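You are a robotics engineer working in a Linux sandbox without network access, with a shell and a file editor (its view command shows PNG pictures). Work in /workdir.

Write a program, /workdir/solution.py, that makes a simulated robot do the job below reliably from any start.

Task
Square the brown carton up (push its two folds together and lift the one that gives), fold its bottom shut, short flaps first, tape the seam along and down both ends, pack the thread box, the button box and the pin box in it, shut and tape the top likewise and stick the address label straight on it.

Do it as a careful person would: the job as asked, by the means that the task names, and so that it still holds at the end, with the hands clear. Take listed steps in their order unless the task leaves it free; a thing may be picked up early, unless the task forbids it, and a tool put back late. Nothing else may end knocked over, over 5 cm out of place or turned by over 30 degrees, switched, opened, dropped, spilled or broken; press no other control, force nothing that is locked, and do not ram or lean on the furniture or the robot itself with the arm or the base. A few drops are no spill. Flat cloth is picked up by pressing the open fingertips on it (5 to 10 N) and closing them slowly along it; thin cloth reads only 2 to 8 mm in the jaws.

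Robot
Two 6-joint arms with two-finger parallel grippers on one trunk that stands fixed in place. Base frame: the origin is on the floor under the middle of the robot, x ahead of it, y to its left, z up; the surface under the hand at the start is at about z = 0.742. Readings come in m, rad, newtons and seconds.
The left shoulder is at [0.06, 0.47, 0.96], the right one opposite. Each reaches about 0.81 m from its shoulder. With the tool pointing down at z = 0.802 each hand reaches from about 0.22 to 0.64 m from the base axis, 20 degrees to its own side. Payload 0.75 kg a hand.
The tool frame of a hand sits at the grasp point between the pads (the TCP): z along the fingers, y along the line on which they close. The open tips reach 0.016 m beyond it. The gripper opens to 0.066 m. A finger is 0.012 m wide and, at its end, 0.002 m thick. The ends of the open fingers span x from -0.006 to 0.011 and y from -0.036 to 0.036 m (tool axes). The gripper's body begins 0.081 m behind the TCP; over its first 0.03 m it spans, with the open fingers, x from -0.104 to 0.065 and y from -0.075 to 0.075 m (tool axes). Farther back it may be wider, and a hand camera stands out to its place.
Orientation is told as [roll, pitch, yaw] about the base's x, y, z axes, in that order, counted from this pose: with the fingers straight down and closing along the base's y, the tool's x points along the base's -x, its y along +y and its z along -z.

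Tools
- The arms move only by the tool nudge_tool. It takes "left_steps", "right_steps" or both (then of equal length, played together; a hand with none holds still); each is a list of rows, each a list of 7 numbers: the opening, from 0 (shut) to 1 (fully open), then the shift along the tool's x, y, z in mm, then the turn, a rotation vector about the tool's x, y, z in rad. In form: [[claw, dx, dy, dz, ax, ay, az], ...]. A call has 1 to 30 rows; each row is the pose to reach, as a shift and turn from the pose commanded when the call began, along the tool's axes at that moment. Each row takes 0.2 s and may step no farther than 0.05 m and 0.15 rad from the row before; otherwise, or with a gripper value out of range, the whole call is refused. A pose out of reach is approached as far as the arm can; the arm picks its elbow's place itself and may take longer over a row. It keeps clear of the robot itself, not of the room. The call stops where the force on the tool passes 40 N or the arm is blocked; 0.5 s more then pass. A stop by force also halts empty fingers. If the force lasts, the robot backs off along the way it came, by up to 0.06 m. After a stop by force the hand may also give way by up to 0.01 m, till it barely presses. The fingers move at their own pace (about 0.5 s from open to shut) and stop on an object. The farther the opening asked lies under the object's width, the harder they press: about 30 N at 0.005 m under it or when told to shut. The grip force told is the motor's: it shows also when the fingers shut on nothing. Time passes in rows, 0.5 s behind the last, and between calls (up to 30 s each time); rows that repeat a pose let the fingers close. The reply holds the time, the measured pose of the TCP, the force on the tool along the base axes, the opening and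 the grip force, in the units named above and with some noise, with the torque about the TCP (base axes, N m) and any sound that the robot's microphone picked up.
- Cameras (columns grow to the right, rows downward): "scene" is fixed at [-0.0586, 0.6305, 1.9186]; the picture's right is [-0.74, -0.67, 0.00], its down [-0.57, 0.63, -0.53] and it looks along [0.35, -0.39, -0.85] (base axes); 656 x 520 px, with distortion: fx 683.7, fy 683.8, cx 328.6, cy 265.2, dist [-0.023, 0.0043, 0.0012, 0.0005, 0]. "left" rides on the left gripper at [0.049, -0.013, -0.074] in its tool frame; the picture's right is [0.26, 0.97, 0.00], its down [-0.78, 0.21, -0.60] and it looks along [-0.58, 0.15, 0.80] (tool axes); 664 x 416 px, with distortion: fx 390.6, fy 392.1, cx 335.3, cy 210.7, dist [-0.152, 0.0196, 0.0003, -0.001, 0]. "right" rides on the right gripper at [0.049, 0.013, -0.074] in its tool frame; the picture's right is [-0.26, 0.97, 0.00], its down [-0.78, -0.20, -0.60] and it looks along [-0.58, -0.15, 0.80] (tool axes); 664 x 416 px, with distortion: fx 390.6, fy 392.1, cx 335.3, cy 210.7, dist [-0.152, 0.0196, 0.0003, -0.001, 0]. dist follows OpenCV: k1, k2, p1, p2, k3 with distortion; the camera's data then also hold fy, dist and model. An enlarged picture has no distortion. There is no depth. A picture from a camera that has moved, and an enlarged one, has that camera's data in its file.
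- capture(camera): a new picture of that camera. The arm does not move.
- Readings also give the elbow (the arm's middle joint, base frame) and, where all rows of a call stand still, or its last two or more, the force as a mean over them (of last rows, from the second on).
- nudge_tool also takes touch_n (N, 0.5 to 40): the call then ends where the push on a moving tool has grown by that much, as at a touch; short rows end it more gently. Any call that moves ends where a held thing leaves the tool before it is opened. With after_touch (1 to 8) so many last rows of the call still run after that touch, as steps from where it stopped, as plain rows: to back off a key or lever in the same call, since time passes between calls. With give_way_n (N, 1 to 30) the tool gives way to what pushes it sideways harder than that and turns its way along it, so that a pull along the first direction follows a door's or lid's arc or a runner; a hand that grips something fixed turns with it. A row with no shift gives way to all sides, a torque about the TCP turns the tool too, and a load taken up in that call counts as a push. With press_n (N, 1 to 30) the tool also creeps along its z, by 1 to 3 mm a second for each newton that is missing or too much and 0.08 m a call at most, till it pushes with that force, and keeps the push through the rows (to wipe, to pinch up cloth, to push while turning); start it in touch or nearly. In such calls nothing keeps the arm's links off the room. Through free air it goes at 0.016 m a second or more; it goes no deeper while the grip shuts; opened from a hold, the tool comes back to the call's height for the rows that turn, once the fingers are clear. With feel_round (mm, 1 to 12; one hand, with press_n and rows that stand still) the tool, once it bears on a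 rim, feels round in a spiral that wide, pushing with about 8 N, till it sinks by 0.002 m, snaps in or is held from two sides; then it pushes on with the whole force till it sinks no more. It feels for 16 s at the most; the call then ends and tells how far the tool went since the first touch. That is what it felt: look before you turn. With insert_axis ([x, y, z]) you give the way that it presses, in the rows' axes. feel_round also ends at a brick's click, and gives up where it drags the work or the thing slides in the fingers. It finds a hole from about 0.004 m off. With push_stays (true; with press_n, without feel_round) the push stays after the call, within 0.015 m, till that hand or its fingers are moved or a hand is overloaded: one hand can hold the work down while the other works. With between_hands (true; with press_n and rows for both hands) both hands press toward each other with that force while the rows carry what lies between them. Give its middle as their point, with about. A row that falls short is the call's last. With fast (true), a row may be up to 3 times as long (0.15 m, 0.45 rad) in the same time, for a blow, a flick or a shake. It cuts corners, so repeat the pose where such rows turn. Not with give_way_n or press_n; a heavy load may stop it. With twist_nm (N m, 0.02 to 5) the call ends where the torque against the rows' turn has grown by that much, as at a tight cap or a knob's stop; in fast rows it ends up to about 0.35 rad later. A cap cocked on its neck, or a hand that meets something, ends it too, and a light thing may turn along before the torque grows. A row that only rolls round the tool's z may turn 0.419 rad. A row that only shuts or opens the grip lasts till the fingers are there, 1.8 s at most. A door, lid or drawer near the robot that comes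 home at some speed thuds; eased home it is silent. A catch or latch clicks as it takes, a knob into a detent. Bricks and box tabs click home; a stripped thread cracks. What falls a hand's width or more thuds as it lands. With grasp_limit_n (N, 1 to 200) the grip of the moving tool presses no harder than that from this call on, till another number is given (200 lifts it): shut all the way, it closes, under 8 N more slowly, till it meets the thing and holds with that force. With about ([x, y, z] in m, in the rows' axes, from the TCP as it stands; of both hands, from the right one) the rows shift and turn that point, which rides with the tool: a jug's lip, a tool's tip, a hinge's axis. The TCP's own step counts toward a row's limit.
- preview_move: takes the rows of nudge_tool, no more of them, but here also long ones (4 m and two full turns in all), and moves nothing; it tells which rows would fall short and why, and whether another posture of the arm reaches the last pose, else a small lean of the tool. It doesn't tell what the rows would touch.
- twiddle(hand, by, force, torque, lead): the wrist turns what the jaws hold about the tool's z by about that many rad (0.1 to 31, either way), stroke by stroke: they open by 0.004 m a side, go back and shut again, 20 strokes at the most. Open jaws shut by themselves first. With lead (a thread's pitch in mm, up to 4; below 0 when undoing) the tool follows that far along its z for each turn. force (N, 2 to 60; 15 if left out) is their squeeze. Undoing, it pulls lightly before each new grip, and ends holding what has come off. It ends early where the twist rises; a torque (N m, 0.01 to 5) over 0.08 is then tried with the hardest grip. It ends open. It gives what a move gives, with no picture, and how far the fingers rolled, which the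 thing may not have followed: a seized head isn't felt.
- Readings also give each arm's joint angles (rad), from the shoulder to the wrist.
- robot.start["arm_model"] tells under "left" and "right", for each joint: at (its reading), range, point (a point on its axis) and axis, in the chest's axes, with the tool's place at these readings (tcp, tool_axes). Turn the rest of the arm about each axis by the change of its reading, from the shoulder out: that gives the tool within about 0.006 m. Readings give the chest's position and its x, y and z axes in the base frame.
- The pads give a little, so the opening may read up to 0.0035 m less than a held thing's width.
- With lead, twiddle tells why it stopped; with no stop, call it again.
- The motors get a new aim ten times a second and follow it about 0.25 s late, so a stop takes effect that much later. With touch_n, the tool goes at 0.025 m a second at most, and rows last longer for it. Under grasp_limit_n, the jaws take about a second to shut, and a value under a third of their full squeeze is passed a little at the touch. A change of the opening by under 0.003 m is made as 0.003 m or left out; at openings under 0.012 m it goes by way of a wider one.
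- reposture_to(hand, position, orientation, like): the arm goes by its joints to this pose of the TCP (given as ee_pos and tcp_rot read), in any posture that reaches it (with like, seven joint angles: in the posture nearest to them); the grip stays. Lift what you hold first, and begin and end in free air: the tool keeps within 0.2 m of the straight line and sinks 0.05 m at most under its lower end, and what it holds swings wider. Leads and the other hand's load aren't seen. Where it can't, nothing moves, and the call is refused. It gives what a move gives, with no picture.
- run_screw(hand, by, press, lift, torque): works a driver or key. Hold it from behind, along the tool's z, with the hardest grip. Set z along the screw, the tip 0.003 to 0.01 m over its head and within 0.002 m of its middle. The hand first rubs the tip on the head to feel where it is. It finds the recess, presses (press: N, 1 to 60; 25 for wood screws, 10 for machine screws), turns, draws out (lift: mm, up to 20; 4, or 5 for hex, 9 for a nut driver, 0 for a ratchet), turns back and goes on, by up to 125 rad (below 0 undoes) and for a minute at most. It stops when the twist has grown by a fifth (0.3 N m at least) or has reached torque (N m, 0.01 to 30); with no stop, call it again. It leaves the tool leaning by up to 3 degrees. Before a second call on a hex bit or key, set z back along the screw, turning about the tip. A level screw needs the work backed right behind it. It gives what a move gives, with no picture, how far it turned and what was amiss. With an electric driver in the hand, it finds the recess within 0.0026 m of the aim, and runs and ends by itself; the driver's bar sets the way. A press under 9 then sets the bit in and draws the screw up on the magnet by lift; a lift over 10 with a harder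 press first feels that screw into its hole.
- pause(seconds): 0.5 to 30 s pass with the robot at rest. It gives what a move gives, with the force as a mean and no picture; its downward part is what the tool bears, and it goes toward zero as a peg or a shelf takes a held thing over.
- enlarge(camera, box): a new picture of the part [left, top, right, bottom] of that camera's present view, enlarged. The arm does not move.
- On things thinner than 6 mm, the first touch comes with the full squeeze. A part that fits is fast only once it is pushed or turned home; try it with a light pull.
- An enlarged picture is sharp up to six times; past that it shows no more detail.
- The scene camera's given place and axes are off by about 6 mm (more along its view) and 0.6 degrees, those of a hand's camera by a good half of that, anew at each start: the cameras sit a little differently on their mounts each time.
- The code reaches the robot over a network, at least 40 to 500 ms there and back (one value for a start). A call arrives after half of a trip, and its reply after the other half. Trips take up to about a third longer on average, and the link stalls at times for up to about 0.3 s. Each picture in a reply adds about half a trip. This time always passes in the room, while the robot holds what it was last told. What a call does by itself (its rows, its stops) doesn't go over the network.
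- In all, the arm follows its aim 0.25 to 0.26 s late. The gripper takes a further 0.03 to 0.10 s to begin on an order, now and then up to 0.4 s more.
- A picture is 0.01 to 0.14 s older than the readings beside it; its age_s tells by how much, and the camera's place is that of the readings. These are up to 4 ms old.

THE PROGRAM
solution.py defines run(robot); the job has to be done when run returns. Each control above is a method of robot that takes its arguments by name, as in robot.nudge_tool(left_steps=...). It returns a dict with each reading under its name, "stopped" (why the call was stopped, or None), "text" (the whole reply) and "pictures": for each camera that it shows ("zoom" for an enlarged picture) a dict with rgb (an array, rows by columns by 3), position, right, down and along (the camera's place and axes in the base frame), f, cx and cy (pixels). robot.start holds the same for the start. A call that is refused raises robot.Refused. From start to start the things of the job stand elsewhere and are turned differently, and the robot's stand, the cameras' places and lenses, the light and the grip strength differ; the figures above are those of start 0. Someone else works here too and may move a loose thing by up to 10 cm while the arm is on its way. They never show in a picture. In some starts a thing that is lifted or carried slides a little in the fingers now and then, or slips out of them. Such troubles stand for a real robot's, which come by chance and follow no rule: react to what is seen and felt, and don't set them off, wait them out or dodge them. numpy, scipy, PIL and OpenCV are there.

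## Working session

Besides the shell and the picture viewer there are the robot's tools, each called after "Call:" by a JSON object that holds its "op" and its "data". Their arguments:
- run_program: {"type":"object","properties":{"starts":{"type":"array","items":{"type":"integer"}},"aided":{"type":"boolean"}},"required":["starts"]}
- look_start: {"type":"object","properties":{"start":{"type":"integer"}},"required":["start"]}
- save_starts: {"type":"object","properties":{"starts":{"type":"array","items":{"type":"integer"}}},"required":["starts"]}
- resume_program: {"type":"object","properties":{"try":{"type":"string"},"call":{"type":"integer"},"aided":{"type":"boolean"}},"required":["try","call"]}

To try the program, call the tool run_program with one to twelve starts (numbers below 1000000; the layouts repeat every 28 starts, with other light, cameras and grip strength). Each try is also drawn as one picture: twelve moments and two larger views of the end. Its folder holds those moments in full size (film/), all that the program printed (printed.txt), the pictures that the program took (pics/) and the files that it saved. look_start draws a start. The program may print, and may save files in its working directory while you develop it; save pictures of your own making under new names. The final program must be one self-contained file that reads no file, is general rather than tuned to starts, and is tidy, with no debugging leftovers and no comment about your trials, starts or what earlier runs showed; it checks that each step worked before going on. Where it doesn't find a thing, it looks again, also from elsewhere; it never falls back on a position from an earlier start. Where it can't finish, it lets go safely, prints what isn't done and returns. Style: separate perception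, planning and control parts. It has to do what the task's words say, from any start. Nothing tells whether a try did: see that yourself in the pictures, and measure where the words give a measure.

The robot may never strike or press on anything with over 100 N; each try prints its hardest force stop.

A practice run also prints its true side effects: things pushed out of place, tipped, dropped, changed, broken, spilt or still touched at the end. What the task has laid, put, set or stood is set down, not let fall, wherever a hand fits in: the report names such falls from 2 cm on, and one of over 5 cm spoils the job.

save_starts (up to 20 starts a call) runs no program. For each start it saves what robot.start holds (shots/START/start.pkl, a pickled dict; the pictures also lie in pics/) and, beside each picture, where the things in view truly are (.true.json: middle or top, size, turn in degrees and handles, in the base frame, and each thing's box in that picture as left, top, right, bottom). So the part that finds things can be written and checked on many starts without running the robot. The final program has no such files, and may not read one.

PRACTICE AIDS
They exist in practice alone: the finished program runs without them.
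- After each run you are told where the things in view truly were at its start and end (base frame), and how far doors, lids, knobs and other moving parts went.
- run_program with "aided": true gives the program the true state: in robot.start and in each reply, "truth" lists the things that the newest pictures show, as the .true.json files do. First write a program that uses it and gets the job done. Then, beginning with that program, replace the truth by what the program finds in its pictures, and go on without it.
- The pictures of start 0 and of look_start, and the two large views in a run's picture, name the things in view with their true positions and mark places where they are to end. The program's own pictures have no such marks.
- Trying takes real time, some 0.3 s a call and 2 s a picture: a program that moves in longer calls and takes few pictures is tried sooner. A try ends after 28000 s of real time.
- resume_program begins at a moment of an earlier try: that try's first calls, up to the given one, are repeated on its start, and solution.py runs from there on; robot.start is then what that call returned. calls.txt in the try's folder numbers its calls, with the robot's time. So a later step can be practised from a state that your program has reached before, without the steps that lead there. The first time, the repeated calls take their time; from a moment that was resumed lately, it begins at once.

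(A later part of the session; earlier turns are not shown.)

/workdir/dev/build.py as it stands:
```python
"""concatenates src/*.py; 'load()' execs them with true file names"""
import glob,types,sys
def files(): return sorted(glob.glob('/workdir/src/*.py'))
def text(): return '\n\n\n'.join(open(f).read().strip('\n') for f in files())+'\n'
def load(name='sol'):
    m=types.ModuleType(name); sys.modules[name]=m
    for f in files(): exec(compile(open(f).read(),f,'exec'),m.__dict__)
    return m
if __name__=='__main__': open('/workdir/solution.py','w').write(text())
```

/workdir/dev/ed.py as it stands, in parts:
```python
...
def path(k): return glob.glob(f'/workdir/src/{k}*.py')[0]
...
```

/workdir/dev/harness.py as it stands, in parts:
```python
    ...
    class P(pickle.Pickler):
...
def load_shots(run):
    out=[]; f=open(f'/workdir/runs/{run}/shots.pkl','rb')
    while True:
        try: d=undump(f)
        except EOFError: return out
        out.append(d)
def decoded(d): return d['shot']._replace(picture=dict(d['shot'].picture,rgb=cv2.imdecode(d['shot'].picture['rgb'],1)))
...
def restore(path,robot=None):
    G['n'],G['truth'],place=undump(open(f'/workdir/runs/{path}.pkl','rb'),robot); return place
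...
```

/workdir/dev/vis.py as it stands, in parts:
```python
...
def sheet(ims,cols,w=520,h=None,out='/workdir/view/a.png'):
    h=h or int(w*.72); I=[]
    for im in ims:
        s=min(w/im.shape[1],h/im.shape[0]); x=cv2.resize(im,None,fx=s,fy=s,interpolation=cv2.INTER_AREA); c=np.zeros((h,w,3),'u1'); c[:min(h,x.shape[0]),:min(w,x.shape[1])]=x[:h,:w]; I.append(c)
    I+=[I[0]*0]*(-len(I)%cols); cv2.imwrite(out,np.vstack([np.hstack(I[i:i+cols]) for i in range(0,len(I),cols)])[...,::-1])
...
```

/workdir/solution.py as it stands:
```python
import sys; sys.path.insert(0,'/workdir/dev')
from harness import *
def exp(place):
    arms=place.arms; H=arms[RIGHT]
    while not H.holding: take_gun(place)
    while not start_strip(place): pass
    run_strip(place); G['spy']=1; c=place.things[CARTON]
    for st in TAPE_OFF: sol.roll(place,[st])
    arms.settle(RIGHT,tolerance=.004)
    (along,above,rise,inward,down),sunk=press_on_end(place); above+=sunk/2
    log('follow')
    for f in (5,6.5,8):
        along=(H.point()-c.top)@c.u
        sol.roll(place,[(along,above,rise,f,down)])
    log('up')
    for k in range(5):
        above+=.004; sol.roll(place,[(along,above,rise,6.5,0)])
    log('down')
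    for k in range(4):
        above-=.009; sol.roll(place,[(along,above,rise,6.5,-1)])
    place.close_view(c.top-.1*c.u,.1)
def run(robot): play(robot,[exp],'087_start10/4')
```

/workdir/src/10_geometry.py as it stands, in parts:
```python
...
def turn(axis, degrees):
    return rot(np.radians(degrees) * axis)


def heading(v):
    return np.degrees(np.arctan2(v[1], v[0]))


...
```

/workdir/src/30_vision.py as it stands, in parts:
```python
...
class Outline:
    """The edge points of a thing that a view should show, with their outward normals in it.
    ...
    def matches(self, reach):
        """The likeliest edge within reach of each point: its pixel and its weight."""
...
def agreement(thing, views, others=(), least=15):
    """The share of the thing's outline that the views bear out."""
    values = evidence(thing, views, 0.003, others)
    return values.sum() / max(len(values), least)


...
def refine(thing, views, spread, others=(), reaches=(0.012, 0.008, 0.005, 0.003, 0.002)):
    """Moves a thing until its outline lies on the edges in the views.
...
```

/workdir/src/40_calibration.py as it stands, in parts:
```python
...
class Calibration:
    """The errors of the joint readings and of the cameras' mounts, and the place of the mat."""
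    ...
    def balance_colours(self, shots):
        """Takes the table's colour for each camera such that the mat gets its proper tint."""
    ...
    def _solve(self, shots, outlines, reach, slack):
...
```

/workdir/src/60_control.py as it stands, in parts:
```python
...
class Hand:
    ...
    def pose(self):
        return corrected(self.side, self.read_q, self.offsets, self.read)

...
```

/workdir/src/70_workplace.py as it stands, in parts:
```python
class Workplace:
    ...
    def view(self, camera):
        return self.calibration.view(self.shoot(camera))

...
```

```bash
cd /workdir; cat src/40_calibration.py; grep -n "def plan_calibration" -A36 src/50_planning.py; cat > dev/calchk.py <<'EOF'
import sys,glob; sys.path.insert(0,'/workdir/dev')
from harness import *
mats=pickle.load(open('/workdir/dev/mats.pkl','rb'))
for run in sorted(sum((glob.glob(f'/workdir/runs/{a}') for a in sys.argv[1:]),[])):
    run=run.split('/')[-1]
    try: P=restore(run+'/1')
    except Exception: continue
    T=G['truth']; o=''
    for k,n,off in ((CARTON,'brown carton',ZERO),(GUN,'blue tape gun',vec(.037,.0075,0)),(FEEDER,'address label',ZERO),*((b,b,ZERO) for b in BOX_SIZES)):
        if n in T: t=P.things[k]; o+=f" {k.split()[0][:3]} {((t.p-vec(*T[n]['centre'])-turn(Z,T[n]['yaw'])@off)*1000).round().astype(int)[:2]}"
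    print(run,G['n'],P.things['mat'].p[:2].round(3),o)
EOF
python3 dev/calchk.py '087_*' '080_*'
```

```text
# ======================================================================================
# Perception: calibration of the arms and cameras on the cutting mat
# ======================================================================================

def corrected(side, q, offsets, pose):
    """Where a frame on the hand, read as pose at joint angles q, is if they lack the offsets."""
    both = Chain(side, np.array([q, q + offsets]))
    R = both.R[1] @ both.R[0].T
    return both.p[1] + R @ (pose[0] - both.p[0]), R @ pose[1]


class Shot(NamedTuple):
    """A picture as it came, with the joint readings of its hand and the balls of both arms."""
    camera: str
    picture: dict
    q: np.ndarray
    balls: tuple


class Calibration:
    """The errors of the joint readings and of the cameras' mounts, and the place of the mat."""

    HAND_SPREAD = np.r_[0.003, 0.003, 0.005, [0.005] * 3, 0.008, 0.008, 0.008, 0.03, 0.03, 0.06]
    SPREAD = np.r_[HAND_SPREAD, HAND_SPREAD, 0.006, 0.006, 0.01, [0.01] * 3, 0.03, 0.03, 0.03]
    FIRST = {LEFT: 0, RIGHT: 12, "scene": 24}

    def __init__(self, mat):
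        self.rough_mat = mat
        self.errors = np.zeros(len(self.SPREAD))
        self.table_colours = {}

    @property
    def mat(self):
        x, y, yaw = self.errors[30:]
        return self.rough_mat.changed(vec(x, y, 0, 0, 0, np.degrees(yaw)))

    def offsets(self, side):
        return self.errors[self.FIRST[side] + 6:][:6].copy()

    def pose(self, shot):
        position, axes = camera_pose(shot.picture)
        mount = self.errors[self.FIRST[shot.camera]:][:6]
        pose = position + axes @ mount[:3], axes @ rot(mount[3:])
        if shot.camera == "scene":
            return pose
        return corrected(shot.camera, shot.q, self.offsets(shot.camera), pose)

    def view(self, shot):
        return View(shot.picture, shot.balls, self.table_colours.get(shot.camera), self.pose(shot))

    def balance_colours(self, shots):
        """Takes the table's colour for each camera such that the mat gets its proper tint."""
        for camera in self.FIRST:
            own = [shot for shot in shots if shot.camera == camera]
            self.table_colours[camera] = np.median([self.view(s).table_colour for s in own], 0)
            tints = np.vstack([np.c_[view.warmth[view.hue > 0.2], view.hue[view.hue > 0.2]]
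                               for view in map(self.view, own)])
            if len(tints):
                self.table_colours[camera] += np.linalg.solve(
                    [(1, 0, -1), (-0.58, 1, -0.42), (1, 1, 1)],
                    np.r_[np.median(tints, 0) - MAT_TINT, 0])

    def fit(self, shots):
        """Fits all errors to the mat's edges in the shots; returns the shots that bear it out."""
        self.balance_colours(shots)
        views = [self.view(shot) for shot in shots]
        seen = [refine(self.mat, [view], (0.03, 0.03, 0.01, 2, 2, 5),
                       reaches=(0.05, 0.03, 0.015, 0.008, 0.004)) for view in views]
        for reach, slack in ((0.004, 3.0), (0.006, 1.5), (0.003, 0.7)):
            outlines = [Outline(mat, view) for mat, view in zip(seen, views)]
            misses = self._solve(shots, outlines, reach, slack)
            seen = [self.mat] * len(shots)
            for shot, view in zip(shots, views):
                view.position, view.axes = self.pose(shot)
        return [shot for shot, miss in zip(shots, misses) if (np.abs(miss) < 1.2).sum() >= 40]

    def _solve(self, shots, outlines, reach, slack):
        edges = []
        for outline in outlines:
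            found, weight = outline.matches(reach)
            keep = weight > 0.4
            edges.append((outline.index[keep], found[keep], outline.normals[keep]))

        def misses(x):
            self.errors = x * self.SPREAD
            mat = self.mat
            return [dot(outline.view.project(mat.edge_points(index), self.pose(shot)) - found, n)
                    for shot, outline, (index, found, n) in zip(shots, outlines, edges)]

        x = self.errors / self.SPREAD
        for scale in (4 * slack, slack):
            start = np.concatenate(misses(x))
            slopes = np.array([np.concatenate(misses(x + 0.01 * e)) - start
                               for e in np.eye(len(x))]).T / 0.01
            x = x + robust_step(start / scale, slopes / scale, 0.1, x, rounds=25)
        return misses(x)
175:def plan_calibration(hand, mat, obstacles, count, seed):
176-    """Goals from which the camera sees the mat in postures that tell the arm's errors apart."""
177-    random = np.random.default_rng(seed)
178-    directions = unit(random.normal(size=(1200, 3)) * vec(0.45, 0.45, 0) - Z)
179-    targets = mat.p + random.normal(size=directions.shape) * vec(0.02, 0.03, 0)
180-    q = camera_postures(hand, targets, directions, random.uniform(0.27, 0.4, len(targets)),
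181-                        obstacles, random)[0]
182-    chain = Chain(hand.side, q)
183-    levers = np.stack([chain.torques(mat.p, force) for force in LEVEL], 1)
184-    turns = np.stack([chain.torques(mat.p + a, b) - chain.torques(mat.p, b)
185-                      for a, b in ((X, Y), (Y, Z), (Z, X))], 1)
186-    mount = np.concatenate([chain.R, np.zeros_like(chain.R)], 1)
187-    shift = np.broadcast_to(np.eye(6)[:, [0, 1, 3]], mount.shape)
188-    slopes = np.concatenate([np.concatenate([levers, 0.2 * turns], 1), 0.2 * mount, shift], 2)
189-    gains = np.swapaxes(slopes, 1, 2) @ slopes
190-    known, chosen = 1e-3 * np.eye(12), []
191-    for _ in range(count):
192-        merit = np.linalg.slogdet(known + gains)[1]
193-        merit[chosen] = -np.inf
194-        chosen.append(merit.argmax())
195-        known = known + gains[chosen[-1]]
196-    goals, here = [], hand.aimed_q
197-    while chosen:
198-        here = q[chosen.pop(joint_distance(q[chosen], here).argmin())]
199-        goals.append(posture_goal(hand.side, here, 1.0))
200-    return goals
080_start1 64 [0.413 0.102]  car [2 0] tap [0 2] lab [1 2] thr [-1  0] but [-1  1] pin [-2  1]
080_start13 68 [0.416 0.099]  car [3 0] tap [-2 -1] lab [1 0] thr [ 4 -1] but [ 3 -1] pin [ 5 -1]
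080_start15 68 [0.468 0.002]  car [4 0] tap [6 0] lab [6 1] thr [4 1] but [5 2] pin [4 1]
080_start16 70 [0.413 0.102]  car [0 2] tap [3 3] lab [3 1] thr [-1  2] but [-3  1] pin [-3  2]
080_start21 67 [0.509 0.053]  car [-4  3] tap [-3  5] lab [-1  3] thr [-7  4] but [-8  4] pin [-6  2]
080_start24 61 [0.512 0.05 ]  car [-1  1] tap [-4 -1] lab [-1  1] thr [0 1] but [0 0] pin [0 0]
080_start7 61 [0.513 0.046]  car [ 1 -5] tap [-3 -7] lab [-2 -4] thr [ 3 -4] but [ 3 -5] pin [ 2 -4]
080_start8 66 [0.512 0.048]  car [ 0 -4] tap [-1 -3] lab [ 1 -3] thr [-1 -2] but [-1 -2] pin [-2 -2]
087_start10 68 [0.368 0.1  ]  car [ 7 -2] tap [ 2 -2] lab [4 0] thr [ 6 -2] but [ 6 -2] pin [6 0]
087_start11 69 [0.412 0.05 ]  car [0 0] tap [-1  0] lab [0 0] thr [-3  0] but [-3  1] pin [-3  1]
087_start12 66 [ 0.363 -0.003]  car [ 0 -3] tap [-3 -5] lab [-3 -3] thr [ 2 -4] but [ 4 -2] pin [ 2 -4]
087_start14 69 [0.417 0.15 ]  car [5 2] tap [1 0] lab [3 1] thr [4 1] but [5 0] pin [5 0]
087_start2 73 [0.411 0.001]  car [ 0 -2] tap [-3  1] lab [-2  0] thr [-3  0] but [-3  0] pin [-3  0]
087_start3 69 [0.409 0.05 ]  car [-2 -3] tap [-6 -1] lab [-4  1] thr [-3 -1] but [-2 -1] pin [-2  0]
087_start4 75 [0.462 0.003]  car [13  3] tap [-1  2] lab [9 4] thr [0 2] but [16  1] pin [15 -1]
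087_start5 66 [0.407 0.051]  car [-4  3] tap [-7  1] lab [-6  2] thr [-5  2] but [-6  0] pin [-5  2]
087_start6 71 [0.415 0.102]  car [2 4] tap [3 3] lab [4 3] thr [-2  2] but [0 4] pin [-2  1]
087_start7 61 [0.513 0.046]  car [ 1 -5] tap [-3 -7] lab [-2 -4] thr [ 3 -3] but [ 3 -5] pin [ 2 -4]
087_start8 66 [0.512 0.048]  car [ 0 -4] tap [-1 -3] lab [ 1 -3] thr [-1 -2] but [-1 -2] pin [-2 -2]
087_start9 66 [0.412 0.055]  car [-1  7] tap [1 6] lab [2 5] thr [-5  4] but [-4  7] pin [-5  6]
```

```bash
cd /workdir; cat > dev/calview.py <<'EOF'
import sys; sys.path.insert(0,'/workdir/dev')
from harness import *
from vis import sheet
run=sys.argv[1]; P=restore(run+'/0'); n=G['n']; S=[decoded(d) for d in load_shots(run) if d['n']<=n]; C=P.calibration; ims=[]
print(np.round(C.errors/C.SPREAD,1))
for sh in S:
    v=C.view(sh); o=Outline(C.mat,v); f,w=o.matches(.003); im=sh.picture['rgb'].copy(); m=dot(o.pixels-f,o.normals)
    for p,x,y in zip(o.pixels,w,m): cv2.circle(im,tuple(int(a) for a in p),2,(255,0,0) if x<.4 else (255,255,0) if abs(y)>1.2 else (0,255,255),-1)
    ims.append(im); print(sh.camera[0],int(((w>.4)&(abs(m)<1.2)).sum()),end='; ')
sheet([ims[int(i)] for i in sys.argv[2:]] or ims,3 if sys.argv[2:] else 5,w=500 if sys.argv[2:] else 330)
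EOF
python3 dev/calview.py 087_start4
```

```text
[ 0.5  0.1  0.1 -0.6 -0.7 -0.8 -3.1  0.5  0.2  2.4 -0.4 -1.5 -0.4  0.9  0.8  0.3  0.3  0.3  0.  -0.7  0.9  0.3 -0.5 -0.   0.  -0.2 -0.3  0.6 -0.1 -0.2 -0.5  0.4  0.3]
s 58; s 35; l 105; l 104; l 70; l 89; l 87; l 128; l 53; l 109; r 115; r 159; r 110; r 59; r 87; r 34; r 72; r 71; 
```

View /workdir/view/a.png

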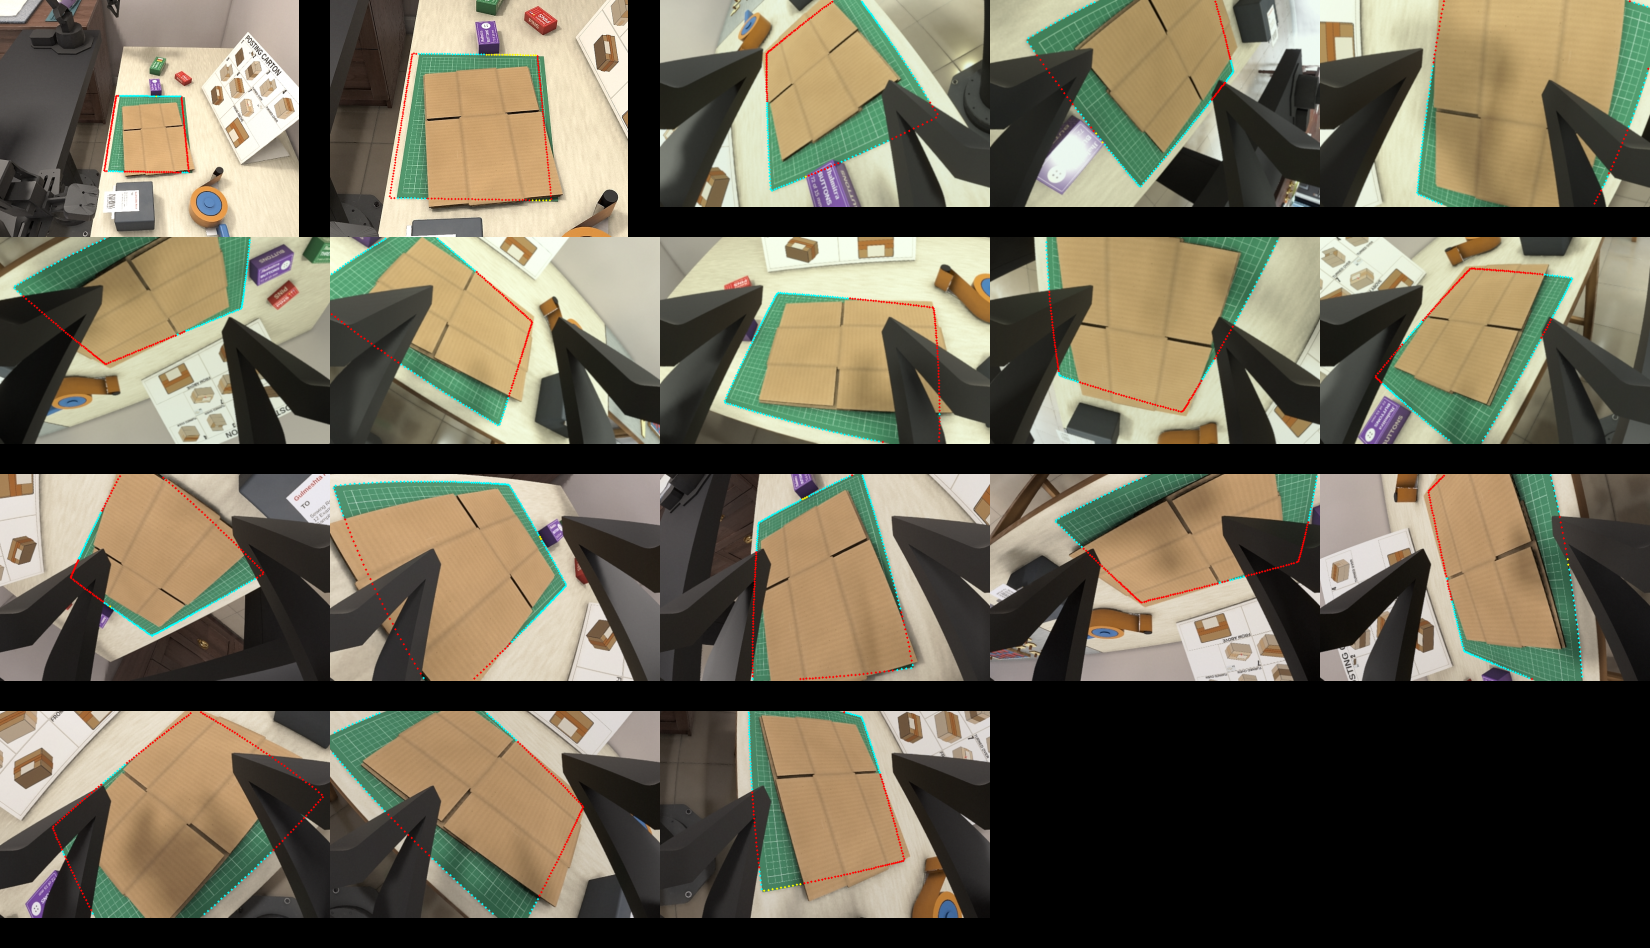

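```bash
cd /workdir; cat > /tmp/c.py <<'EOF'
import sys; sys.path.insert(0,'/workdir/dev')
from harness import *
run='087_start4'; P=restore(run+'/0'); n=G['n']; S=[decoded(d) for d in load_shots(run) if d['n']<=n]; C=Calibration(P.calibration.rough_mat)
print(C.rough_mat.p,heading(C.rough_mat.R[:,0]))
C.balance_colours(S); views=[C.view(s) for s in S]
seen=[refine(C.mat,[v],(0.03,0.03,0.01,2,2,5),reaches=(0.05,0.03,0.015,0.008,0.004)) for v in views]
print([(s.p[:2].round(3).tolist(),round(float(agreement(s,[v])),2)) for s,v in zip(seen,views)][:4])
for reach,slack in ((0.004,3.0),(0.006,1.5),(0.003,0.7)):
    O=[Outline(m,v) for m,v in zip(seen,views)]
    mi=C._solve(S,O,reach,slack); print(reach,[(len(m),np.percentile(m,[10,50,90]).round(1).tolist()) for m in mi[:2]],np.round(C.errors/C.SPREAD,1)[24:])
    seen=[C.mat]*len(S)
    for s,v in zip(S,views): v.position,v.axes=C.pose(s)
print(S[0].picture['position'],S[0].picture['f'],S[1].picture['f'])
EOF
python3 /tmp/c.py
```

```text
[ 0.478 -0.01   0.742] -0.7880186340716808
[([0.476, 0.001], 0.0), ([0.477, 0.0], 0.0), ([0.501, 0.004], 0.56), ([0.477, -0.005], 0.8)]Traceback (most recent call last):
  File "/tmp/c.py", line 10, in <module>
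    mi=C._solve(S,O,reach,slack); print(reach,[(len(m),np.percentile(m,[10,50,90]).round(1).tolist()) for m in mi[:2]],np.round(C.errors/C.SPREAD,1)[24:])
                                                       ~~~~~~~~~~~~~^^^^^^^^^^^^^^
    return _quantile_unchecked(
        a, q, axis, out, overwrite_input, method, keepdims, weights)
    return _ureduce(a,
                    func=_quantile_ureduce_func,
    ...<5 lines>...
                    overwrite_input=overwrite_input,
                    method=method)
    r = func(a, **kwargs)
    result = _quantile(arr,
                       quantiles=q,
    ...<2 lines>...
                       out=out,
                       weights=wgt)
    slices_having_nans = np.isnan(arr[-1, ...])
                                  ~~~^^^^^^^^^
IndexError: index -1 is out of bounds for axis 0 with size 0
```

```bash
cd /workdir; ls; wc -l src/*; cat solution.py
```

```text
bak
dev
pics
runs
shots
solution.py
src
start0
view
   134 src/10_geometry.py
   137 src/20_arm.py
   432 src/30_vision.py
   293 src/35_shapes.py
    96 src/40_calibration.py
   200 src/50_planning.py
   232 src/55_paths.py
   359 src/56_paths2.py
   269 src/60_control.py
    99 src/70_workplace.py
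   127 src/80_survey.py
   236 src/82_square.py
   208 src/84_close.py
   138 src/86_pack.py
   194 src/90_run.py
  3154 total
import sys; sys.path.insert(0,'/workdir/dev')
from harness import *
def exp(place):
    arms=place.arms; H=arms[RIGHT]
    while not H.holding: take_gun(place)
    while not start_strip(place): pass
    run_strip(place); G['spy']=1; c=place.things[CARTON]
    for st in TAPE_OFF: sol.roll(place,[st])
    arms.settle(RIGHT,tolerance=.004)
    (along,above,rise,inward,down),sunk=press_on_end(place); above+=sunk/2
    log('follow')
    for f in (5,6.5,8):
        along=(H.point()-c.top)@c.u
        sol.roll(place,[(along,above,rise,f,down)])
    log('up')
    for k in range(5):
        above+=.004; sol.roll(place,[(along,above,rise,6.5,0)])
    log('down')
    for k in range(4):
        above-=.009; sol.roll(place,[(along,above,rise,6.5,-1)])
    place.close_view(c.top-.1*c.u,.1)
def run(robot): play(robot,[exp],'087_start10/4')
```

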